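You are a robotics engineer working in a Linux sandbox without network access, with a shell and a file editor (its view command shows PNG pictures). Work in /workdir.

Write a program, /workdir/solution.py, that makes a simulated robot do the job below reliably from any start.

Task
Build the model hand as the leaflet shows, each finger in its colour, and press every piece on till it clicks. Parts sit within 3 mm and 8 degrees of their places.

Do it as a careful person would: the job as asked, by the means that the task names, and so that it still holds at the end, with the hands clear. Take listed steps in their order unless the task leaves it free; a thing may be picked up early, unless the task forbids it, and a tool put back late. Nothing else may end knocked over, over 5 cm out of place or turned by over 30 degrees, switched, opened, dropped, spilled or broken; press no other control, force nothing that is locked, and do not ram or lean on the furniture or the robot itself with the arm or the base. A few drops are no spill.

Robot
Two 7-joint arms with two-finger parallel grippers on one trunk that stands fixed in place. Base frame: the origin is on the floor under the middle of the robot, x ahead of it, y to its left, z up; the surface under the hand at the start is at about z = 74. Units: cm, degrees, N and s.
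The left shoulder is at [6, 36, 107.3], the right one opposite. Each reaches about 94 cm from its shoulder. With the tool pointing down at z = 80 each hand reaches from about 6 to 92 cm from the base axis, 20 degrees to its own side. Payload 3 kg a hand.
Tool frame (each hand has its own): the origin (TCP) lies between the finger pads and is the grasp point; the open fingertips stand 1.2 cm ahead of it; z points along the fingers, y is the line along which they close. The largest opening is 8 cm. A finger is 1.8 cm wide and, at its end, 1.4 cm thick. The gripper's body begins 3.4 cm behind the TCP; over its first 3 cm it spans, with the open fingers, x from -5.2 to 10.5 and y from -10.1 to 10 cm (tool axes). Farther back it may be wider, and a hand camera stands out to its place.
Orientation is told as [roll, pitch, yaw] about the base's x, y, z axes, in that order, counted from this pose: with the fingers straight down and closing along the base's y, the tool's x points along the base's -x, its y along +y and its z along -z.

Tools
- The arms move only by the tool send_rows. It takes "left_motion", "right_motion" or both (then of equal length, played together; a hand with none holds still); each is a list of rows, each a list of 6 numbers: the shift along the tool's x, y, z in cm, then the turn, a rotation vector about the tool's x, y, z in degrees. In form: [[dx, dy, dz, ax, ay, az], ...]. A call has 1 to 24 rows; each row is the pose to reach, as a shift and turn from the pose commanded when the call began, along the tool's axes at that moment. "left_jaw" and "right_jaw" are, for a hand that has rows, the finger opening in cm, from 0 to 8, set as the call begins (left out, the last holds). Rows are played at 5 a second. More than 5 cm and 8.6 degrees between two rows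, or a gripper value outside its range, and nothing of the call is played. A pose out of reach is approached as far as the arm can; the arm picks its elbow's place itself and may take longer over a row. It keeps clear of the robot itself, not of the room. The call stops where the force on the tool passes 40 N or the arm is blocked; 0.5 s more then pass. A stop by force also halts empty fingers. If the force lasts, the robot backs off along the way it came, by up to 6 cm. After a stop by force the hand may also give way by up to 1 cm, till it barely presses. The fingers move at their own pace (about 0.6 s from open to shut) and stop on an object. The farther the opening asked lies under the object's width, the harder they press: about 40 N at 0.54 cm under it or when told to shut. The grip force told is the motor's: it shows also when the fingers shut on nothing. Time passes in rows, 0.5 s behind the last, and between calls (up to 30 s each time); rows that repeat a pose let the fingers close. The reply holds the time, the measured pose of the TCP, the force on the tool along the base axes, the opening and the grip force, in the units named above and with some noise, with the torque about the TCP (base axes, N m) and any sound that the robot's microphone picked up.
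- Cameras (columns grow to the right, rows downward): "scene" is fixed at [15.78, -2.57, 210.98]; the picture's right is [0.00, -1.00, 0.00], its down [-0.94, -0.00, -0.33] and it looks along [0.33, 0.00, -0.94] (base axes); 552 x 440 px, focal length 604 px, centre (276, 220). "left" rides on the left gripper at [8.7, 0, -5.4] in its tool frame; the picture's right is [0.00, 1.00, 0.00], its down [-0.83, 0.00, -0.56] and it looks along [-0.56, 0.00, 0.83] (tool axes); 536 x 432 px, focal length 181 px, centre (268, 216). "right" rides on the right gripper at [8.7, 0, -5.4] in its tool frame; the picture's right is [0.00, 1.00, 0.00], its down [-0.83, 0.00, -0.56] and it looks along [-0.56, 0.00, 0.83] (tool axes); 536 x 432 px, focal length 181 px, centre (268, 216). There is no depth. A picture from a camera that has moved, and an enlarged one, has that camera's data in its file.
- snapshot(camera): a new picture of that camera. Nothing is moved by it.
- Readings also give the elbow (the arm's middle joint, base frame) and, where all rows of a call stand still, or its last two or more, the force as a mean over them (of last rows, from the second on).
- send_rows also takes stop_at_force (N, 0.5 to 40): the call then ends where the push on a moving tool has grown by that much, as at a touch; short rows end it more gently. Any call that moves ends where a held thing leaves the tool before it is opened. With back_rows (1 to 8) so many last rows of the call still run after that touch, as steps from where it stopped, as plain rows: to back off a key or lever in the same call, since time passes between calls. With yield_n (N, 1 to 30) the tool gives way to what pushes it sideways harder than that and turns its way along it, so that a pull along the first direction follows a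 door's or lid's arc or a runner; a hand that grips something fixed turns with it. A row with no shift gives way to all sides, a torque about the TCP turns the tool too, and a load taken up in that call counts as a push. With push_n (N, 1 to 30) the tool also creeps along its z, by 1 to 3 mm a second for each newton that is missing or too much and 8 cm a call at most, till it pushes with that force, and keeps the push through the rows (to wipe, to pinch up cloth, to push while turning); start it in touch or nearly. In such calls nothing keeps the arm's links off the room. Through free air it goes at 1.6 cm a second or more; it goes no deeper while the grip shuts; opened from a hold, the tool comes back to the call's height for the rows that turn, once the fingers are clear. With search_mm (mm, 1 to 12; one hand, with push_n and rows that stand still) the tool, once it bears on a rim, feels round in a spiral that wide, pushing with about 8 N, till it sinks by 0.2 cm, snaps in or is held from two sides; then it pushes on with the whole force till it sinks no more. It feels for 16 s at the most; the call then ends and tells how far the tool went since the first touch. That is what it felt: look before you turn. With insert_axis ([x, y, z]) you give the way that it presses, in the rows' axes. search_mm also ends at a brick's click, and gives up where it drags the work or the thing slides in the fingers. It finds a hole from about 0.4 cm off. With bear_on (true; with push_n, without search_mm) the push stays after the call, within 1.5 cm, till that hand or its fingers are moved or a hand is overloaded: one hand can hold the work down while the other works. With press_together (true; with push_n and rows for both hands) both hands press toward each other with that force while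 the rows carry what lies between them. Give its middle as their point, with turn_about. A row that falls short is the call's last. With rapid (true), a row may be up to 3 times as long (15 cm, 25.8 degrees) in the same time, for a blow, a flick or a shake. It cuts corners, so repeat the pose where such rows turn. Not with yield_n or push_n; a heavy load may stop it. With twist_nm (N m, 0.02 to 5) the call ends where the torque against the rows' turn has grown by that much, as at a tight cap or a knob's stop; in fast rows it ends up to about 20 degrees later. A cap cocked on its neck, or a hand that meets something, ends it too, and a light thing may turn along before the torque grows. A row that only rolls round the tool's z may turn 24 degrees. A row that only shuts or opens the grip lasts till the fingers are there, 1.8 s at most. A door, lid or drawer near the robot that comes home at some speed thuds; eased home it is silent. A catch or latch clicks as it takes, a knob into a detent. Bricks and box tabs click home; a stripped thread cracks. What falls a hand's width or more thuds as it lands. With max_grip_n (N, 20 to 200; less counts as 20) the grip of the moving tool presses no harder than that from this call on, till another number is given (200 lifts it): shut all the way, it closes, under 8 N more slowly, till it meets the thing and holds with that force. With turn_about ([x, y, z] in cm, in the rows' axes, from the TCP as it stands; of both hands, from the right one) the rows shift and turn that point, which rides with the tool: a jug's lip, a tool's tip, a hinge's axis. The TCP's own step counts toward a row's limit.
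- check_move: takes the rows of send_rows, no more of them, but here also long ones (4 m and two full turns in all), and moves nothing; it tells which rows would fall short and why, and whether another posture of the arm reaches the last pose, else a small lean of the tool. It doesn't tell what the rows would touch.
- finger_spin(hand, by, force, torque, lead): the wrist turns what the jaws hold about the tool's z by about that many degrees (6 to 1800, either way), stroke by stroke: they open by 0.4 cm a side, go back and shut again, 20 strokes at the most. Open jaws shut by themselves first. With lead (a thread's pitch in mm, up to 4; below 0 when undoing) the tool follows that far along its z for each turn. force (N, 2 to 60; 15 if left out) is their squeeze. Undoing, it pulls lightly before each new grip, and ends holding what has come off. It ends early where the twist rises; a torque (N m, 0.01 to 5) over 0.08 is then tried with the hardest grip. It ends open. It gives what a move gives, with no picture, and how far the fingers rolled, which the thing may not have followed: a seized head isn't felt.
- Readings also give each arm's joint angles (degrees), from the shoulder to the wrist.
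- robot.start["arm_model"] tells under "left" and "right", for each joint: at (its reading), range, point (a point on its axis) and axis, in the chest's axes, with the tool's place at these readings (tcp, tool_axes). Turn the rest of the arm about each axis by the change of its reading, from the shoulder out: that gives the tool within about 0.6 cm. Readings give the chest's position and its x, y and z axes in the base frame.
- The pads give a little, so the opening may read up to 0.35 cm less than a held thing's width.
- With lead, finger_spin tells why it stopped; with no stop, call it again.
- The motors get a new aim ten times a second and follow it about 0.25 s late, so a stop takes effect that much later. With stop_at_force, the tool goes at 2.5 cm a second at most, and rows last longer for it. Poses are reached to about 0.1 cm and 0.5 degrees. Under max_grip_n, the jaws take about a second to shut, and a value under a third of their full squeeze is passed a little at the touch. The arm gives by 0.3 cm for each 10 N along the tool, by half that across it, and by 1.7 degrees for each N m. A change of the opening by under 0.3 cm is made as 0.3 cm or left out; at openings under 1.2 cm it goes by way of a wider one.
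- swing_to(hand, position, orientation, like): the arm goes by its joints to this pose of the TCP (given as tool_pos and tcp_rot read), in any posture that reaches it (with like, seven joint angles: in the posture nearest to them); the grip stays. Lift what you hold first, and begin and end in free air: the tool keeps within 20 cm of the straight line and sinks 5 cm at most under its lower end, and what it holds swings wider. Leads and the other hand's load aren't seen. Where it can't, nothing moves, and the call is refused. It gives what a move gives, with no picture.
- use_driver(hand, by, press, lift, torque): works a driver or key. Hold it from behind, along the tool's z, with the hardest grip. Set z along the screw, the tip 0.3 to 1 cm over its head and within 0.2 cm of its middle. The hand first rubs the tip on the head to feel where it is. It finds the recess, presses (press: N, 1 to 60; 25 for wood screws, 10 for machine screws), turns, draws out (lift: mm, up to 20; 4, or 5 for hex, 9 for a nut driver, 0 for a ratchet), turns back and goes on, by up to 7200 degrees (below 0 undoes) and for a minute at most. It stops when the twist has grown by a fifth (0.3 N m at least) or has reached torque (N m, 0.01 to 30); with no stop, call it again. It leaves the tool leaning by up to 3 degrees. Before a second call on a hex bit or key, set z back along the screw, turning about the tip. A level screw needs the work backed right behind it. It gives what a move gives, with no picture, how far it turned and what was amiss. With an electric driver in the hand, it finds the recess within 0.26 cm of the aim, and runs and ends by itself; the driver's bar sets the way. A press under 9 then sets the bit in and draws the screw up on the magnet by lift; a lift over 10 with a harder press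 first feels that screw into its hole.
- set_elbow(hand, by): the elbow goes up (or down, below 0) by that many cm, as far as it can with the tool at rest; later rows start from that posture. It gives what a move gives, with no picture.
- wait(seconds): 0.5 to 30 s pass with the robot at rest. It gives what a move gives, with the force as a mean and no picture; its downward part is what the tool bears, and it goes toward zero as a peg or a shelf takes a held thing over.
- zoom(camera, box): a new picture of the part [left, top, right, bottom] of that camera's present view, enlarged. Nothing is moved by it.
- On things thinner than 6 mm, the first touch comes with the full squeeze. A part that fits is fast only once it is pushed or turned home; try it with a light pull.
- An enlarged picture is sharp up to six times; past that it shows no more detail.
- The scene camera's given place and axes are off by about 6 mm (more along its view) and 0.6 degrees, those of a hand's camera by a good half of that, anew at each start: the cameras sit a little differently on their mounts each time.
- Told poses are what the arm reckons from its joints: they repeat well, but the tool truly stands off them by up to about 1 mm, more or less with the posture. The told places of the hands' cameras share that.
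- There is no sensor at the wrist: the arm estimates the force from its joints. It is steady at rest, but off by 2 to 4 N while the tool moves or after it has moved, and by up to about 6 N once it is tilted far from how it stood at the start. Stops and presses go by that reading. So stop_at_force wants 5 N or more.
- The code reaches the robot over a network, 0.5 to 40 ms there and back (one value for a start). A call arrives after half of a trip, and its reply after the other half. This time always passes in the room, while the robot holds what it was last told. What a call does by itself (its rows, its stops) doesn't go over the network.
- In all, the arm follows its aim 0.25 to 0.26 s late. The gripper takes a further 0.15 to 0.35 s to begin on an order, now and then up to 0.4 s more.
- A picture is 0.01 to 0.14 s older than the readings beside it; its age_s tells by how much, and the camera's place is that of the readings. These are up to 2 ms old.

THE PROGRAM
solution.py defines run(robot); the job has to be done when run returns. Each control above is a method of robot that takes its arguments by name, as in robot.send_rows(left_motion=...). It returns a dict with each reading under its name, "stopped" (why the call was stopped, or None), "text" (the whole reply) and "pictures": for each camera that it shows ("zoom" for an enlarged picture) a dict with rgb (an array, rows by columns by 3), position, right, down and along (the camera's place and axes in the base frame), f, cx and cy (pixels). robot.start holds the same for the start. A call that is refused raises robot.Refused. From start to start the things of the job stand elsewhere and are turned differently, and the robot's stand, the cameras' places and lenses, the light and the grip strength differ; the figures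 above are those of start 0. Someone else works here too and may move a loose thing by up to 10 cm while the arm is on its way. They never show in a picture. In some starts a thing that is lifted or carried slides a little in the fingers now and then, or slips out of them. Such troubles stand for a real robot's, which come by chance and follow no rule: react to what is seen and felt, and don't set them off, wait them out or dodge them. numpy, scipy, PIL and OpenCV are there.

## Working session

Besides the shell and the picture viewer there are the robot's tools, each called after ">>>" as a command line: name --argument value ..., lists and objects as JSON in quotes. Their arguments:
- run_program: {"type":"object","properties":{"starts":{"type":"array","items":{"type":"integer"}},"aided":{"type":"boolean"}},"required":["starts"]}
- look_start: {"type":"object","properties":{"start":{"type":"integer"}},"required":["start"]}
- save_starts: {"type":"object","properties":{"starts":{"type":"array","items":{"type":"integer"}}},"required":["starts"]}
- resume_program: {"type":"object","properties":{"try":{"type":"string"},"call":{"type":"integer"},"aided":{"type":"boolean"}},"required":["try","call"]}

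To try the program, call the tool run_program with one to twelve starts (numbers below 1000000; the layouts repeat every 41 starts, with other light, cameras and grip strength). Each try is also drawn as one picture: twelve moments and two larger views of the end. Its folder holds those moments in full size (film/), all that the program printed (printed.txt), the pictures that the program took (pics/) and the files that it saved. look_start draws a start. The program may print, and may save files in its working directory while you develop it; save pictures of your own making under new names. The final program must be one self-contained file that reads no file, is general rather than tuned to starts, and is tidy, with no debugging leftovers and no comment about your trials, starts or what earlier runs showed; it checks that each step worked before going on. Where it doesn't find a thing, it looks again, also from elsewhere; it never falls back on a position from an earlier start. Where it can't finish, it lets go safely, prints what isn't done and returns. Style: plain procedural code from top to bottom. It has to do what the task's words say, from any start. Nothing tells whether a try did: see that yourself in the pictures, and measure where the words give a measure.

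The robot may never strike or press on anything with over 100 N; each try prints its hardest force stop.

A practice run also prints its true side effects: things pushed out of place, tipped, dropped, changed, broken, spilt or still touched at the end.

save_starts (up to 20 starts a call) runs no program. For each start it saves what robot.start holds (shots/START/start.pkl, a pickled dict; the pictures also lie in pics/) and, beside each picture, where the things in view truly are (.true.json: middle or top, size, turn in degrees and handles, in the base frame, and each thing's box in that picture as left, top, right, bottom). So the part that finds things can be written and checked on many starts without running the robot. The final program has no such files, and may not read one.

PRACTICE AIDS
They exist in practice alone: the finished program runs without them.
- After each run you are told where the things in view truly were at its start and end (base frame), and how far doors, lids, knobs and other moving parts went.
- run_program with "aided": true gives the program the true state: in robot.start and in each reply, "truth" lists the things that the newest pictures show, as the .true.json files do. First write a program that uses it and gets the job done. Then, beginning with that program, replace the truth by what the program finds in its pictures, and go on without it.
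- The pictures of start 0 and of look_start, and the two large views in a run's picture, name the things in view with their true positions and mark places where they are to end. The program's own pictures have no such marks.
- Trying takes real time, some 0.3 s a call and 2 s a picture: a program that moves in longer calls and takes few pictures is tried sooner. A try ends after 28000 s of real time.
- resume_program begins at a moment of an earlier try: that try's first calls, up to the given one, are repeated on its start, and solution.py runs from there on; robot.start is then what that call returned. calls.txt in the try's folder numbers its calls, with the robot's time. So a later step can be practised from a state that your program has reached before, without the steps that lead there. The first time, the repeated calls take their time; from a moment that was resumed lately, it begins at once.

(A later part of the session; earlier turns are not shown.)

```bash
cd /workdir; cat dev/p5_move.py dev/p6_look.py
```

```text
# ---------------------------------------------------------------- moving

class Trouble(Exception):
    """A step didn't go as it should."""


def note(job, reply):
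    """Keeps the readings of a reply."""
    for hand in SIDE:
        arm = job[hand]
        attitude = Rotation.from_euler('xyz', reply[hand + '_tcp_rot'], degrees=True).as_rotvec(degrees=True)
        arm['tool'] = shift(*(arm['bias'] + reply[hand + '_tool_pos'])) @ turn(*attitude) @ DOWN
        arm['joints'], arm['gap'] = reply[hand + '_joint angles'], reply[hand + '_finger_gap']
    return reply


def rows_to(start, poses):
    steps = [np.linalg.inv(start) @ T for T in poses]
    return [np.r_[step[:3, 3], turn_of(step)].tolist() for step in steps]


def apart(a, b):
    """The distance and the angle between two poses."""
    return np.linalg.norm(a[:3, 3] - b[:3, 3]), np.linalg.norm(turn_of(np.linalg.inv(a) @ b))


def lean_and_yaw(T):
    """A tool's attitude as a yaw of the upright tool followed by a lean (a level rotation vector)."""
    lean = turn_of(turning((0, 0, -1), T[:3, 2]))
    return lean, heading((turn(*-lean) @ T)[:3, 1]) - 90


def between(a, b, about=0.0):
    """Row by row from a to b: straight, leaning evenly, and rolling the way round that is nearest to about."""
    (lean_a, yaw_a), (lean_b, yaw_b) = lean_and_yaw(a), lean_and_yaw(b)
    roll = about + wrap(yaw_b - yaw_a - about)
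    count = int(max(apart(a, b)[0] / 4, (np.linalg.norm(lean_b - lean_a) + abs(roll)) / 7.5)) + 1
    return [shift(*(a[:3, 3] + s * (b[:3, 3] - a[:3, 3]))) @ turn(*(lean_a + s * (lean_b - lean_a))) @ turn(z=yaw_a + s * roll) @ DOWN
            for s in np.arange(1, count + 1) / count]


def send(job, hand, poses, **options):
    """One call of rows through these poses; notices a load that has gone."""
    arm = job[hand]
    reply = note(job, job['robot'].send_rows(**{hand + '_motion': rows_to(arm['tool'], poses)}, **options))
    log('send', hand, len(poses), options, arm['tool'][:3, 3], 'off', np.array(apart(arm['tool'], poses[-1])), arm['gap'], extra(reply))  # dbg
    if arm['load'] and arm['gap'] < 0.5:
        arm['load'] = None
        raise Trouble('it slipped out of the fingers')
    return reply


def follow(job, hand, poses):
    """Takes the tool through these poses, which are a row apart."""
    for k in range(0, len(poses), 23):
        stretch = poses[k:k + 23]
        reply = send(job, hand, stretch + stretch[-1:])
        distance, angle = apart(job[hand]['tool'], stretch[-1])
        if reply['stopped'] or distance > 0.9 or angle > 3:
            raise Trouble(f"the {hand} hand didn't get there: {reply['stopped'] or 'out of reach'}")


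def move(job, hand, goal):
    follow(job, hand, between(job[hand]['tool'], goal))


def settle(job, hand, goal):
    """Takes out what a move has left between the tool and its goal."""
    for _ in range(2):
        distance, angle = apart(job[hand]['tool'], goal)
        if distance > 0.07 or angle > 0.4:
            move(job, hand, goal)


def feel(job, hand, goal, force):
    """Moves slowly toward the goal till something pushes back; gives how far the tool stayed short."""
    send(job, hand, between(job[hand]['tool'], goal), stop_at_force=force)
    return apart(job[hand]['tool'], goal)[0]


def jaws(job, hand, opening):
    send(job, hand, [job[hand]['tool']], **{hand + '_jaw': float(np.clip(opening, 0, 8))})


def room_along(job, hand, poses):
    """The least room that the arm, the fingers and their load have at these poses."""
    arm, other = job[hand], job[OTHER[hand]]
    cloud = np.vstack([obstacles(job, hand), gripper_cloud(other['tool'], other['load'], other['grip'])])
    parts = finger_shape(arm['gap']) + (placed(arm['grip'], SHAPES[arm['load']]) if arm['load'] else [])
    bodies, least = solids(parts), np.inf
    for T in poses:
        limbs = posture(arm, T)[2]
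        limbs = apply(T, [(0, 0, -22)]) if limbs is None else limbs
        least = min(least, clearance(cloud, T, bodies), lowest(T, parts) - TABLE, arm_room(job, T, limbs, cloud))
    return least


def route(job, hand, goal):
    """Legs of rows to the goal: up, across as low as there is room, and down. None if the arm can't go that way."""
    arm = job[hand]
    start, joints = arm['tool'], posture(arm, goal)[1]
    if joints is None:
        return None
    swing = heading(goal[:3, 3] - arm['shoulder']) - heading(start[:3, 3] - arm['shoulder'])
    roll = arm['side'] * (joints[6] - arm['joints'][6]) + swing
    for about in (roll, roll - 360 * np.sign(roll)) if abs(roll) > 60 else (0, roll):
        ways = []
        for height in np.arange(min(start[2, 3], goal[2, 3]), 125, 2.5):
            a, b = (raised(T, max(0, height - T[2, 3])) for T in (start, goal))
            across = between(a, b, about)
            ways.append((min(2, room_along(job, hand, [a] + across)), [between(start, a), across, between(b, goal)]))
            if ways[-1][0] == 2:
                break
        room, legs = max(ways, key=lambda way: round(way[0], 1))
        legs = [leg for leg, origin in zip(legs, [start, legs[0][-1], legs[1][-1]]) if len(leg) > 1 or max(apart(origin, leg[0])) > 0.01]
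        path = [T for leg in legs for T in leg] + [goal]
        marks = path[::-(len(path) // 24 + 1)][::-1]
        text = job['robot'].check_move(**{hand + '_motion': rows_to(start, marks)})['text'] if room > 0 else ''
        log('route', hand, 'roll', round(about), 'room', round(room, 1), 'z', round(path[len(path) // 2][2, 3]), text[:300])  # dbg
        if 'every row is in reach' in text:
            return legs
    return None


def open_air(arm, T):
    """The tool's attitude at T, but high over the middle of its own side."""
    span = T[:2, 3] - arm['shoulder'][:2]
    x, y = arm['shoulder'][:2] + span * min(1, 50 / np.linalg.norm(span))
    return shift(x - T[0, 3], np.clip(y, -24, 24) - T[1, 3], 114 - T[2, 3]) @ T


def travel(job, hand, goal):
    """Takes the tool to the goal clear of everything; where rows won't do, the arm changes its posture in open air."""
    arm = job[hand]
    legs = route(job, hand, goal)
    if legs is None:
        for leg in route(job, hand, open_air(arm, arm['tool'])) or [between(arm['tool'], raised(arm['tool'], max(0, 110 - arm['tool'][2, 3])))]:
            follow(job, hand, leg)
        above, joints = open_air(arm, goal), posture(arm, goal)[1]
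        above = next((T for T in (above, raised(above, -8), raised(goal, 8)) if posture(arm, T)[1] is not None), None)
        if joints is None or above is None:
            raise Trouble(f'out of reach for the {hand} hand')
        attitude = Rotation.from_matrix((above @ DOWN)[:3, :3]).as_euler('xyz', degrees=True)
        note(job, job['robot'].swing_to(hand=hand, position=above[:3, 3].tolist(), orientation=attitude.tolist(), like=joints.tolist()))
        log('swing', hand, joints, arm['joints'])  # dbg
        legs = route(job, hand, goal)
        if legs is None:
            raise Trouble(f'no way there for the {hand} hand')
    for leg in legs:
        follow(job, hand, leg)


def rest(job, hand):
    """Takes a hand out of the way."""
    if apart(job[hand]['tool'], rest_pose(hand))[0] > 2:
        travel(job, hand, rest_pose(hand))


# ---------------------------------------------------------------- looking

# For one survey after another: the x of the camera's two stations, and their distance from the middle.
STATIONS = [((48, 77), 22), ((50, 72), 29), ((54, 81), 16)]


def enlarged(job, hand, column, row, half):
    """A picture of the part of this hand's view that lies half a width round a pixel."""
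    rows, columns = job[hand]['first']['rgb'].shape[:2]
    half = np.clip(half, 45, columns / 2) * np.array([1, rows / columns])
    centre = np.clip((column, row), half, (columns, rows) - half)
    box = np.rint(np.r_[centre - half, centre + half]).astype(int).tolist()
    return job['robot'].zoom(camera=hand, box=box)['pictures']['zoom']


def look(job, hand, point, half, hiding=()):
    """A view of what lies within half (cm) of a point."""
    arm, lens = job[hand], job[hand]['first']
    x, y, z = apply(np.linalg.inv(arm['tool'] @ arm['camera']['mount']), point)
    picture = enlarged(job, hand, *(lens['f'] * np.array([x, y, half]) / z + (lens['cx'], lens['cy'], 0)))
    return make_view(picture, arm['gap'], arm['camera'], hiding)


def camera_at(eye, yaw, slant):
    """The tool pose that has the camera at eye, looking along yaw and by slant off straight down."""
    return tool_pose(eye, yaw, slant - 34.2) @ shift(*-MOUNT[:3, 3])


def calibrate(arm, pictures):
    """Finds from plain pictures, the first of them mostly of the table, the camera's mount and the table's colour in it."""
    views = [make_view(picture, 8, {'mount': MOUNT, 'table': np.zeros(2, np.float32)}) for picture in pictures + [arm['first']]]
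    mounts = [np.linalg.inv(MOUNT) @ mount for mount in map(true_mount, views) if mount is not None] or [np.eye(4)]
    offset = np.median([np.r_[mount[:3, 3], turn_of(mount)] for mount in mounts], 0)
    log('mount', np.array([np.r_[mount[:3, 3], turn_of(mount)] for mount in mounts]).tolist())  # dbg
    arm['camera'] = {'mount': MOUNT @ shift(*offset[:3]) @ turn(*offset[3:]),
                     'table': np.median(views[0]['chroma'][140:250, 130:400].reshape(-1, 2), 0)}


def built_parts(job):
    """The poses of the stand and of what is on it."""
    return {name: T for name, T in places(job['things']['stand']).items() if name == 'stand' or name in job['built']}


def model_looks(job):
    """The parts of the model so far, in the stand's frame, by their colour."""
    shapes = {'wood': STAND_BASE, 'grey': list(STUMP[:1] if 'palm' in job['built'] else STUMP)}
    for name, T in places(np.eye(4)).items():
        if name in job['built']:
            shapes.setdefault('grey' if name == 'palm' else name[0], []).extend(placed(T, SHAPES[name]))
    return shapes


def floor_map(job):
    """The heights on which a piece can lie; very high where none can."""
    under = {name: T for name, T in job['things'].items() if name not in PIECES and name not in job['built']}
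    return np.where(open_table(job['edges'], under['leaflet']), height_map(under), TABLE + 30)


def survey(job):
    """Looks over the whole table with both cameras, each time from other stations, and notes where everything is."""
    places_x, y = STATIONS[job['surveys'] % len(STATIONS)]
    job['surveys'] += 1
    wide, views = {}, []
    for hand, side in SIDE.items():
        arm, plain, tiles = job[hand], [], []
        rest(job, OTHER[hand])
        for x in places_x:
            travel(job, hand, camera_at((x, side * y, 112), 180, 0))
            if arm['gap'] < 7.8:
                jaws(job, hand, 8)
            plain.append(job['robot'].snapshot(camera=hand)['pictures'][hand])
            tiles += [enlarged(job, hand, arm['first']['cx'] + side * inward, arm['first']['cy'] - 24, 107) for inward in (55, -41)]
        if 'camera' not in arm:
            calibrate(arm, plain)
        wide[hand] = [make_view(picture, 8, arm['camera']) for picture in plain]
        views += wide[hand] + [make_view(picture, 8, arm['camera']) for picture in tiles]
    keep('survey', views)  # dbg
    if job['surveys'] == 1:
        job['edges'] = {'near': 40 - table_edge(wide['right'][0], (40, -22, TABLE), (-1, 0, 0)),
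                        'left': 44 + table_edge(wide['left'][0], (52, 44, TABLE), (0, 1, 0)),
                        'right': -44 - table_edge(wide['right'][0], (52, -44, TABLE), (0, -1, 0))}
    find_all(job, views, [wide[hand][1] for hand in SIDE])
    log('surveyed', job['edges'], show(job))  # dbg


def find_all(job, views, far_views):
    """Notes the poses of the leaflet, the wooden things and the loose parts, as far as these views show them."""
    before, things = job['things'], {'leaflet': find_leaflet(far_views)}
    table = open_table(job['edges'], things['leaflet'])
    things.update(find_wooden(views, table))
    if 'stand' not in things:
        raise Trouble("the stand doesn't show")
    if not job['built']:
        things['stand'] = right_way_round(things['stand'], views)
    elif things['stand'][:3, 0] @ before['stand'][:3, 0] < 0:
        things['stand'] = things['stand'] @ turn(z=180)
    job['things'], job['sure'] = things, False
    things.update(built_parts(job))
    if 'palm' not in things:
        palm = find_palm(views, table & ~footprint(placed(things['stand'], STUMP), 0.5))
        if palm is not None:
            things['palm'] = palm
    things.update(find_pieces(views, [name for name in PIECES if name not in things], floor_map(job), built_parts(job)))


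def close_views(job, hand, T, point, half):
    """Two enlarged views of a point, from different places over the tool pose T."""
    arm, views = job[hand], []
    rest(job, OTHER[hand])
    back = np.r_[unit((arm['shoulder'] - T[:3, 3])[:2]), 0]
    for height, aside in ((half + 3, 4), (half, -1)):
        options = [shift(*(pull * back)) @ raised(T, height + more) @ shift(y=aside * way)
                   for more in (0, 4, 10, 18) for pull in (0, 3) for way in (1, -1)]
        pose = next((pose for pose in options if posture(arm, pose)[0] < posture(arm, T)[0] + 40
                     and room_along(job, hand, [pose @ shift(y=y) for y in (-2, 2)]) > 1), None)
        if pose is None:
            raise Trouble('no place to look from')
        travel(job, hand, pose)
        if arm['gap'] < 7.8:
            jaws(job, hand, 8)
        views.append(look(job, hand, point, half))
    return views


def inspect(job, name, hand, T):
    """Measures a part and its neighbours from close by, over the tool pose T."""
    things = job['things']
    old = things[name]
    point = middle(name, old)
    views = close_views(job, hand, T, point, 6 if name in PIECES else 11)
    keep('inspect', views, name, dict(things))  # dbg
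    for other in ('long board', 'short board', 'rack'):
        if other in things and np.linalg.norm(apply(things[other], CLOUDS[other]) - point, axis=1).min() < 5:
            quality, seen = fit(things[other], looks(other), views, [0.3, 0.3, 0.01, 0.01, 0.01, 1], (0.6, 0.4, 0.2, 0.2))
            log('neighbour', other, quality, apart(things[other], seen))  # dbg
            things[other] = seen
    if name in PIECES:
        kin = [other for other in PIECES if other[0] == name[0] and other not in job['built']]
        found = find_pieces(views, kin, floor_map(job), built_parts(job), (point, 3))
        quality = float(bool(found))
        if found and name not in found and min(found) in things:
            things[name] = things[min(found)]
        elif name not in found:
            del things[name]
        things.update(found)
    elif name == 'palm':
        quality, seen = fit(old, looks(name), views, [1, 1, 0.5, 6, 6, 6], (1.0, 0.7, 0.5, 0.3, 0.2, 0.1, 0.1))
        things[name] = grounded(name, seen)
    else:
        quality, things[name] = fit(old, model_looks(job), views, ON_TABLE, (1.0, 0.7, 0.5, 0.3, 0.2, 0.1, 0.1))
        things.update(built_parts(job))
    log('inspected', name, quality, name in things and np.array(apart(old, things[name])), show(job, name))  # dbg
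    if quality < 0.35 or name not in things:
        raise Trouble('it is not where it was seen')


def measure_grip(job, hand, view, spread):
    """Corrects the pose of the held part in the fingers from a view of it."""
    arm = job[hand]
    shapes = looks(arm['load'])
    colour_scores(view, *shapes)
    local = dict(view, eye=apply(np.linalg.inv(arm['tool']), view['eye']), axes=view['axes'] @ arm['tool'][:3, :3])
    found = [fit(arm['grip'], shapes, [local], spread)]
    if found[0][0] < 0.75:
        found += [fit(shift(x, 0, z) @ turn(y=angle) @ arm['grip'], shapes, [local], 2 * np.array(spread), (1.0, 0.8, 0.5, 0.3, 0.2, 0.1, 0.1))
                  for x, z in ((0, 0), (0.6, 0), (-0.6, 0), (0, 0.6), (0, -0.6)) for angle in (0, -20, 20)]
    quality, grip = max([found[0]] + [(quality - 0.1, grip) for quality, grip in found[1:]], key=lambda f: f[0])
    keep('grip', [local], arm['load'], arm['grip'], grip)  # dbg
    log('grip', arm['load'], quality, len(found), (grip - arm['grip'])[:3, 3], turn_of(grip @ np.linalg.inv(arm['grip'])))  # dbg
    if quality < 0.3:
        raise Trouble("it doesn't show in the fingers as it should")
    arm['grip'] = grip
```

```bash
cd /workdir; cat dev/p7_job.py dev/debug.py dev/build.py dev/lib.py
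```

```text
# ---------------------------------------------------------------- handling parts

def pick(job, name, plan):
    """Grips a part as planned and lifts it a little."""
    hand, T = plan['hand'], plan['tool']
    arm = job[hand]
    rest(job, OTHER[hand])
    jaws(job, hand, plan['opening'])
    above = raised(T, 2.5 if name in PIECES else 4.5)
    travel(job, hand, above)
    settle(job, hand, above)
    short = feel(job, hand, T, 12)
    if short < 0.35:
        jaws(job, hand, 0)
    log('picked', name, short, arm['gap'], plan['width'])  # dbg
    if short >= 0.35 or not 0.55 * plan['width'] < arm['gap'] < plan['width'] + 0.4:
        jaws(job, hand, plan['opening'])
        move(job, hand, raised(arm['tool'], 5))
        raise Trouble('the fingers met something on the way down' if short >= 0.35 else 'the fingers shut without it')
    grip = np.linalg.inv(T) @ job['things'].pop(name)
    if name in PIECES and abs(grip[1, 2]) < 0.7:
        centre = middle(name, grip)
        grip = shift(centre[0], 0, centre[2]) @ turning(grip[:3, 2], grip[:3, 2] * (1, 0, 1)) @ shift(*-centre) @ grip
    miss = (np.linalg.inv(arm['tool']) @ T)[:3, 3]
    arm['load'], arm['grip'] = name, shift(miss[0], 0, miss[2]) @ grip
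    move(job, hand, raised(arm['tool'], 3))


def fetch(job, name):
    """Looks at a part from close by and picks it up; gives the hand that holds it."""
    looked = None
    for _ in range(4):
        cost, plan = plan_grip(job, name, SIDE)
        log('plan', name, cost, plan and (plan['hand'], describe(plan['tool']), plan['opening']))  # dbg
        if plan is None:
            raise Trouble('there is no way to grip it')
        if looked and looked[0] == plan['hand'] and np.linalg.norm(looked[1] - middle(name, job['things'][name])) < 3:
            pick(job, name, plan)
            return plan['hand']
        looked = plan['hand'], middle(name, job['things'][name])
        inspect(job, name, plan['hand'], plan['tool'])
    raise Trouble('it is not where it was seen')


def let_go(job, hand, pose):
    """Opens the fingers, leaving the load at this pose, and lifts them clear."""
    arm = job[hand]
    job['things'][arm['load']], arm['load'] = pose, None
    jaws(job, hand, arm['gap'] + 1.3)
    move(job, hand, raised(arm['tool'], 5))


def put_down(job, hand, T):
    """Sets the load on the table, with the tool about at the pose T."""
    arm = job[hand]
    travel(job, hand, raised(T, 1.5))
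    settle(job, hand, raised(T, 1.5))
    for force in (7, 14):
        if feel(job, hand, raised(T, -0.05 if arm['load'] in PIECES else -0.5), force) < 0.9:
            break
    else:
        move(job, hand, raised(T, 5))
        raise Trouble('something is in the way where it should be put down')
    let_go(job, hand, arm['tool'] @ arm['grip'])


def set_aside(job, hand):
    """Lays what this hand holds on a free spot."""
    if job[hand]['load']:
        rest(job, OTHER[hand])
        cost, T = plan_aside(job, hand)
        log('aside', job[hand]['load'], cost, T is not None and (T[:3, 3], describe(T)))  # dbg
        if T is None:
            raise Trouble('there is no free spot to lay it on')
        put_down(job, hand, T)


def hand_over(job, giver):
    """Passes the palm from the hand that holds its thumb to the other, which takes it by its faces; gives that hand."""
    taker, arm = OTHER[giver], job[giver]
    move(job, giver, raised(arm['tool'], 4))
    measure_grip(job, giver, look(job, giver, middle('palm', arm['tool'] @ arm['grip']), 12), [0.4, 0.3, 0.3, 4, 4, 6])
    plans = plan_handover(job, giver)
    log('handover', len(plans), plans and (plans[0][0][:3, 3], lean_and_yaw(plans[0][0]), lean_and_yaw(plans[0][1])))  # dbg
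    if not plans:
        raise Trouble('there is no way to pass it to the other hand')
    give, take = plans[0]
    travel(job, giver, give)
    settle(job, giver, give)
    jaws(job, taker, 6)
    travel(job, taker, take @ shift(z=-7))
    settle(job, taker, take @ shift(z=-7))
    if feel(job, taker, take, 12) < 0.6:
        jaws(job, taker, 0)
    log('taken', job[taker]['gap'])  # dbg
    if not 2.0 < job[taker]['gap'] < 2.8:
        jaws(job, taker, 6)
        move(job, taker, take @ shift(z=-8))
        raise Trouble("the other hand didn't get hold of it")
    job[taker].update(load='palm', grip=np.linalg.inv(take) @ give @ arm['grip'])
    arm['load'] = None
    jaws(job, giver, 3.6)
    move(job, giver, arm['tool'] @ shift(z=-8))
    rest(job, giver)
    return taker


def check_stand(job, view):
    """Makes sure that the model stands where it is thought to; gives the view, shifted so that it agrees exactly."""
    stand = job['things']['stand']
    quality, seen = fit(stand, model_looks(job), [view], [0.6, 0.6, 0.01, 0.01, 0.01, 2])
    keep('stand', [view], stand, seen, model_looks(job))  # dbg
    log('stand', quality, (seen - stand)[:3, 3], turn_of(seen @ np.linalg.inv(stand))[2])  # dbg
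    if quality < 0.25 or apart(stand, seen)[0] > 0.7:
        raise Trouble('the stand has moved')
    return dict(view, eye=view['eye'] + (stand - seen)[:3, 3])


def sight_piece(job, hand, T):
    """From over its seating pose T, checks the model and measures the held piece."""
    arm = job[hand]
    travel(job, hand, raised(T, 7))
    place = places(job['things']['stand'])[arm['load']]
    check_stand(job, look(job, hand, apply(place, (0, 0, -2)), 9))
    measure_grip(job, hand, look(job, hand, middle(arm['load'], arm['tool'] @ arm['grip']), 4), [0.15, 0.04, 0.15, 1.5, 3, 1.5])


def sight_palm(job, hand, T):
    """Holds the palm over the stand and measures both with the other hand's camera."""
    arm, other = job[hand], OTHER[hand]
    travel(job, hand, raised(T, 5))
    settle(job, hand, raised(T, 5))
    point = apply(job['things']['stand'], (-1, 0, 9.5))
    yaw = heading(job['things']['stand'][:3, 1] * SIDE[hand])
    jaws(job, other, 8)
    travel(job, other, camera_at(point + apply(turn(z=yaw), (-28, 0, 20)), yaw, 54.5))
    view = look(job, other, point, 13, placed(arm['tool'], finger_shape(arm['gap']) + GRIPPER_BODY))
    measure_grip(job, hand, check_stand(job, view), [0.6, 0.04, 0.6, 1, 6, 1])
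    rest(job, other)


def press_on(job, hand):
    """Presses the held part into its place till it clicks; False if it can't be done with this grip."""
    arm = job[hand]
    name = arm['load']
    for search in (4, 6, 8):
        T = plan_seat(job, hand, name, arm['grip'])[1]
        if T is not None:
            (sight_piece if name in PIECES else sight_palm)(job, hand, T)
            T = plan_seat(job, hand, name, arm['grip'])[1]
        if T is None:
            return False
        above = raised(T, 1.2 if name in PIECES else 1.8)
        travel(job, hand, raised(above, 5))
        settle(job, hand, raised(above, 5))
        move(job, hand, above)
        settle(job, hand, above)
        reply = send(job, hand, [arm['tool']], push_n=25 if name in PIECES else 30, search_mm=search, insert_axis=(-T[2, :3]).tolist())
        log('pressed', name, describe(T), (arm['tool'] - T)[:3, 3], extra(reply))  # dbg
        if 'snap' in reply['text']:
            job['built'].append(name)
            let_go(job, hand, places(job['things']['stand'])[name])
            return True
        move(job, hand, raised(arm['tool'], 4))
    raise Trouble("it doesn't click home")


# ---------------------------------------------------------------- the job

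def clear_site(job):
    """Lays aside the pieces that the finished model would cover or keep the hands from."""
    for name in PIECES:
        if name in job['things']:
            future = with_things(job, {'model': job['site']})
            covered = clearance(apply(job['things'][name], CLOUDS[name]), job['site'], solids(STAND_BASE)) < 1
            if (covered or plan_grip(future, name, SIDE)[0] > 400) and plan_grip(job, name, SIDE)[0] < (np.inf if covered else 400):
                set_aside(job, fetch(job, name))


def place_stand(job):
    """Turns the stand's thick peg toward the robot, on a site that both hands reach from all sides."""
    plan = plan_grip(job, 'stand', SIDE)[1]
    if plan is None:
        raise Trouble('there is no way to grip it')
    cost, site = plan_site(job, plan['hand'], np.linalg.inv(plan['tool']) @ job['things']['stand'])
    log('site', cost, site is not None and site[:2, 3])  # dbg
    if site is None:
        raise Trouble('there is no free site for it')
    job['site'] = site
    clear_site(job)
    hand = fetch(job, 'stand')
    put_down(job, hand, site @ np.linalg.inv(job[hand]['grip']))
    measure_stand(job)
    clear_site(job)


def measure_stand(job):
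    """Measures the stand from close by, unless that is done."""
    if not job['sure']:
        stand = job['things']['stand']
        job['things']['stand'] = stand = shift(*stand[:2, 3], TABLE) @ turn(z=heading(stand[:3, 0]))
        hand = 'left' if stand[1, 3] > 0 else 'right'
        inspect(job, 'stand', hand, camera_at(apply(stand, (0, 0, 12)) + (0, 8 * SIDE[hand], 0), 0, 0))
        job['site'], job['sure'] = job['things']['stand'], True


def add_part(job, name):
    """Fetches a part and presses it on; if the first grip won't do for that, it is laid down and taken anew."""
    measure_stand(job)
    for _ in range(4):
        hand = fetch(job, name)
        if name == 'palm' and abs(job[hand]['grip'][1, 1]) < 0.7:
            hand = hand_over(job, hand)
        if press_on(job, hand):
            return
        set_aside(job, hand)
    raise Trouble("no grip on it will do")


def label(name):
    return name if isinstance(name, str) else ' '.join(name)


def do_step(job, name):
    """One step of the leaflet. After any trouble the hands are emptied and the table is looked over again."""
    for attempt in range(7):
        try:
            if attempt or name not in job['things']:
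                for hand in SIDE:
                    set_aside(job, hand)
                survey(job)
            if name not in job['things']:
                raise Trouble("it doesn't show on the table")
            if name == 'stand':
                place_stand(job)
            elif name not in job['built']:
                add_part(job, name)
            return True
        except (Trouble, job['robot'].Refused) as trouble:
            print(f'{label(name)}: {trouble}')
            log('TROUBLE', name, trouble)  # dbg
            stop_here(job)  # dbg
    return False


def run(robot):
    robot = recorder(robot)  # dbg
    job = {'robot': robot, 'things': {}, 'built': [], 'surveys': 0, 'sure': False, 'edges': {'left': 52}}
    for hand, side in SIDE.items():
        first = robot.start['pictures'][hand]
        job[hand] = {'side': side, 'shoulder': np.add(robot.start['chest position'], (6, 36 * side, 0)), 'first': first,
                     'bias': tool_of(first)[:3, 3] - robot.start[hand + '_tool_pos'], 'load': None, 'grip': None}
    note(job, robot.start)
    job = resumed(job)  # dbg
    steps = ['stand', 'palm', *PIECES]
    steps = steps_left(job, steps)  # dbg
    while steps and do_step(job, steps[0]):
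        steps.pop(0)
        checkpoint(job, steps)  # dbg
    for action, hand in itertools.product((set_aside, rest), SIDE):
        try:
            action(job, hand)
        except (Trouble, robot.Refused) as trouble:
            print(f'{hand} hand: {trouble}')
    print('Not done: ' + ', '.join(map(label, steps)) if steps else 'The model hand is built.')
import os, pickle, time, traceback
np.set_printoptions(precision=2, suppress=True, linewidth=250)
DBG = {'calls': 0, 'time': 0.0, 'kept': 0, 'truth': {}, 'troubles': 0, 't0': time.time()}
exec(OPTIONS)

def fmt(a):
    if isinstance(a, (float, np.floating)): return '%.2f' % a
    if isinstance(a, (list, tuple)): return '(' + ' '.join(map(fmt, a)) + ')'
    if isinstance(a, dict): return '{' + ' '.join(f'{k}:{fmt(v)}' for k, v in a.items()) + '}'
    return str(a).replace('\n', ' ')

def log(*a):
    with open('log.txt', 'a') as f: f.write('%d t%.0f r%.0f ' % (DBG['calls'], DBG['time'], time.time() - DBG['t0']) + ' '.join(map(fmt, a)) + '\n')

def extra(r): return [l for l in r['text'].split('\n') if not l.startswith(('left', 'right', 'time', 'chest'))]

def describe(T):
    yaw = heading(T[:3, 1]) - 90; f = apply(turn(z=yaw), (1, 0, 0))
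    return int(round(wrap(yaw))), int(round(np.degrees(np.arctan2(T[:3, 2] @ f, -T[2, 2]))))

def tname(n):
    w = n.split(); return {'wrist': 'stand', 'printed': 'palm'}.get(w[0]) or (w[0], 'knuckle' if w[1] == 'knuckle' else 'tip' if w[2] == 'tip' else 'middle')

def show(job, only=None):
    out = []
    for n, T in job['things'].items():
        if only and n != only: continue
        c = apply(T, (0, 0, (PIECES[n][1] + (PEG if PIECES[n][2] else 0)) / 2) if n in PIECES else (-1.7, 0, 4.75) if n == 'palm' else (0, 0, 3.8))
        t = DBG['truth'].get(n)
        out.append((n if isinstance(n, str) else n[0][0] + n[1][0], c, round(heading(T[:3, 2]) + 90 if n in PIECES else heading(T[:3, 0])), round(np.degrees(np.arccos(min(1, T[2, 2]))))) + (('err', c - t['centre'], t['yaw'], t['tilt']) if t else ()))
    return out

def keep(kind, views, *rest):
    DBG['kept'] += 1
    small = [{k: v[k] for k in ('tool', 'eye', 'axes', 'f', 'centre')} | {'rgb': cv2.imencode('.png', v['rgb'])[1], 'open': cv2.imencode('.png', v['open'].astype(np.uint8))[1],
             'table': (np.log(cv2.GaussianBlur(v['rgb'].astype(np.float32), (0, 0), 0.8)[9, 9] + 6) @ np.array([[1, 0], [-1, -1], [0, 1]]) - v['chroma'][9, 9]).astype(np.float32)} for v in views]
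    pickle.dump((small, rest, dict(DBG['truth'])), open('k%03d_%s.pkl' % (DBG['calls'], kind), 'wb'))

class recorder:
    def __init__(self, robot): self.robot, self.start, self.Refused = robot, robot.start, robot.Refused
    def __getattr__(self, name):
        def go(**kw):
            try: r = getattr(self.robot, name)(**kw)
            except self.Refused as e: DBG['calls'] += 1; log('REFUSED', name, e); raise
            DBG['calls'] += 1; DBG['time'] = r.get('time', DBG['time'])
            for t in r.get('truth', []):
                try: DBG['truth'][tname(t['name'])] = t
                except Exception: pass
            return r
        return go

def checkpoint(job, steps):
    log('STEP', len(steps))
    pickle.dump(({k: v for k, v in job.items() if k != 'robot'}, list(steps), DBG['calls']), open('c%02d.pkl' % (16 - len(steps)), 'wb'))
    if 16 - len(steps) >= LAST: steps.clear()

def resumed(job):
    if not RESUME: return job
    import base64, zlib
    old, DBG['steps'], DBG['calls'] = pickle.loads(zlib.decompress(base64.b64decode(RESUME)))
    old['robot'] = job['robot']; note(old, job['robot'].start); return old

def steps_left(job, steps): return DBG.get('steps', steps)

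def stop_here(job):
    DBG['troubles'] += 1; log(' < '.join(f'{f.name}:{f.lineno}' for f in traceback.extract_tb(__import__('sys').exc_info()[2])[::-1]))
    if DBG['troubles'] >= PATIENCE: raise SystemExit('stopped at trouble')
"""build.py final | build.py [LAST=n] [PATIENCE=n] [resume=path/to/cNN.pkl]"""
import glob,sys,re,pickle,zlib,base64
src=''.join(open(f).read() for f in sorted(glob.glob('/workdir/dev/p[0-9]_*.py')))
if sys.argv[1:]==['final']:
    src=''.join(l for l in src.splitlines(True) if not l.rstrip().endswith('# dbg'))
else:
    opt={'LAST':'16','PATIENCE':'99','RESUME':'None'}
    for a in sys.argv[1:]:
        k,v=a.split('=')
        if k=='resume':
            c=pickle.load(open(v,'rb'))
            for h in ('left','right'): c[0][h]['first']['rgb']=c[0][h]['first']['rgb']*0
            opt['RESUME']=repr(base64.b64encode(zlib.compress(pickle.dumps(c))).decode()); print('resume at call',c[2])
        else: opt[k]=v
    dbg=open('/workdir/dev/debug.py').read().replace('exec(OPTIONS)','\n'.join(f'{k} = {v}' for k,v in opt.items()))
    src=src+'\n\n'+dbg
open('/workdir/solution.py','w').write(src); compile(src,'s','exec'); print(len(src.splitlines()),'lines')
import glob,pickle,sys,time,json,os
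def log(*a): LOG.append(a)
LOG=[]
src=''.join(open(f).read() for f in sorted(glob.glob('/workdir/dev/p[0-9]_*.py')))
exec(compile(src,'sol','exec'),globals())
np.set_printoptions(precision=2,suppress=True,linewidth=170)
def rd_pose(S_,h):
    T=np.eye(4); T[:3,:3]=Rotation.from_euler('xyz',S_[h+'_tcp_rot'],degrees=True).as_matrix(); T=T@DOWN; T[:3,3]=S_[h+'_tool_pos']; return T
def tname(n):
    w=n.split(); return {'wrist':'stand','printed':'palm'}.get(w[0]) or (w[0],'knuckle' if w[1]=='knuckle' else 'tip' if w[2]=='tip' else 'middle')
def true_piece(t):
    n=tname(t['name']); L=PIECES[n][1]+(PEG if PIECES[n][2] else 0)
    return shift(*t['centre'])@turn(z=t['yaw']-90)@turn(y=t['tilt'])@shift(z=-L/2)
def draw(view,rgb,items,col=(255,0,255)):
    im=np.ascontiguousarray(rgb[:,:,::-1]).copy()
    for parts in items:
        P,_=outline(view,parts,600)
        if len(P):
            for u in project(view,P)[0]:
                if abs(u).max()<2000: cv2.circle(im,(int(round(u[0])),int(round(u[1]))),0,col,-1)
    return im
def mont(ims,cols,out='tmp/a.png',sc=1):
    ims=[cv2.resize(i,None,fx=sc,fy=sc,interpolation=cv2.INTER_AREA) if sc!=1 else i for i in ims]
    while len(ims)%cols: ims.append(ims[0]*0)
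    cv2.imwrite('/workdir/'+out,np.vstack([np.hstack(ims[i:i+cols]) for i in range(0,len(ims),cols)]))
def survey_views(s):
    D=pickle.load(open(f'/workdir/runs/014_start{s}/survey.pkl','rb')); cams={}; views=[]
    for h,S_,ps in D['views']:
        if h not in cams:
            v=make_view(ps[0],8,{'mount':MOUNT,'table':np.zeros(2,np.float32)})
            cams[h]={'mount':true_mount(v),'table':np.median(v['chroma'][140:250,130:400].reshape(-1,2),0)}
        for p in ps:
            v=make_view(p,8,cams[h]); v['rgb']=p['rgb']; views.append(v)
    return D,cams,views
def rectify(v,T,xr,yr,s):
    X,Y=np.meshgrid(np.arange(xr[0]*s,xr[1]*s)/s,np.arange(yr[1]*s,yr[0]*s,-1)/s)
    im=sample(np.ascontiguousarray(v['rgb'][:,:,::-1]),project(v,apply(T,np.dstack([X,Y,0*X])))[0])
    for x in range(int(np.ceil(xr[0])),int(xr[1])+1):
        for y in range(int(np.ceil(yr[0])),int(yr[1])+1):
            cv2.circle(im,(int((x-xr[0])*s),int((yr[1]-y)*s)),1 if x%5==0 and y%5==0 else 0,(255,255,0),-1)
    return im
def report(things,truth):
    """errors against the truth list"""
    out=[];worst=0
    for n,t in truth.items():
        k=tname(n)
        if k not in things: out.append(f'MISSING {k}'); continue
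        T=things[k]
        if k=='stand': e=T[:2,3]-t['centre'][:2]; out.append('stand %s %.1f'%(e,wrap(heading(T[:,0])-t['yaw'])))
        elif k=='palm': e=apply(T,(-1.7,0,4.75))-t['centre']; out.append('palm %s yaw %.1f tilt %.1f/%d'%(e,wrap(heading(T[:,0])-t['yaw']),np.degrees(np.arccos(T[2,2])),t['tilt']))
        else:
            L=PIECES[k][1]+(PEG if PIECES[k][2] else 0); e=apply(T,(0,0,L/2))-t['centre']; a=np.degrees(np.arccos(np.clip(T[:3,2]@true_piece(t)[:3,2],-1,1)))
            if np.linalg.norm(e)>0.55 or a>10: out.append('%s %s %s a%.0f t%d/%d'%(*k,e,a,np.degrees(np.arccos(T[2,2])),t['tilt']))
    return ' | '.join(out)

def offline_job(s):
    th,edges=pickle.load(open(f'/workdir/tmp/things{s}.pkl','rb')); S_=pickle.load(open(f'/workdir/shots/{s}/start.pkl','rb'))
    th={n:grounded(n,T) if n in PIECES or n=='palm' else T for n,T in th.items()}
    job={'things':th,'edges':edges,'built':[]}
    for h in SIDE: job[h]={'side':SIDE[h],'shoulder':np.array(S_['chest position'])+(6,36*SIDE[h],0),'tool':tool_pose((42,34*SIDE[h],115),0),'load':None,'grip':None,'gap':1.7}
    return job
def short(n): return n if isinstance(n,str) else n[0][0]+n[1][0]
def describe(T):
    """yaw, pitch of a tool pose"""
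    yaw=heading(T[:3,1])-90; f=apply(turn(z=yaw),(1,0,0)); return int(round(wrap(yaw))),int(round(np.degrees(np.arctan2(T[:3,2]@f,-T[2,2]))))
```

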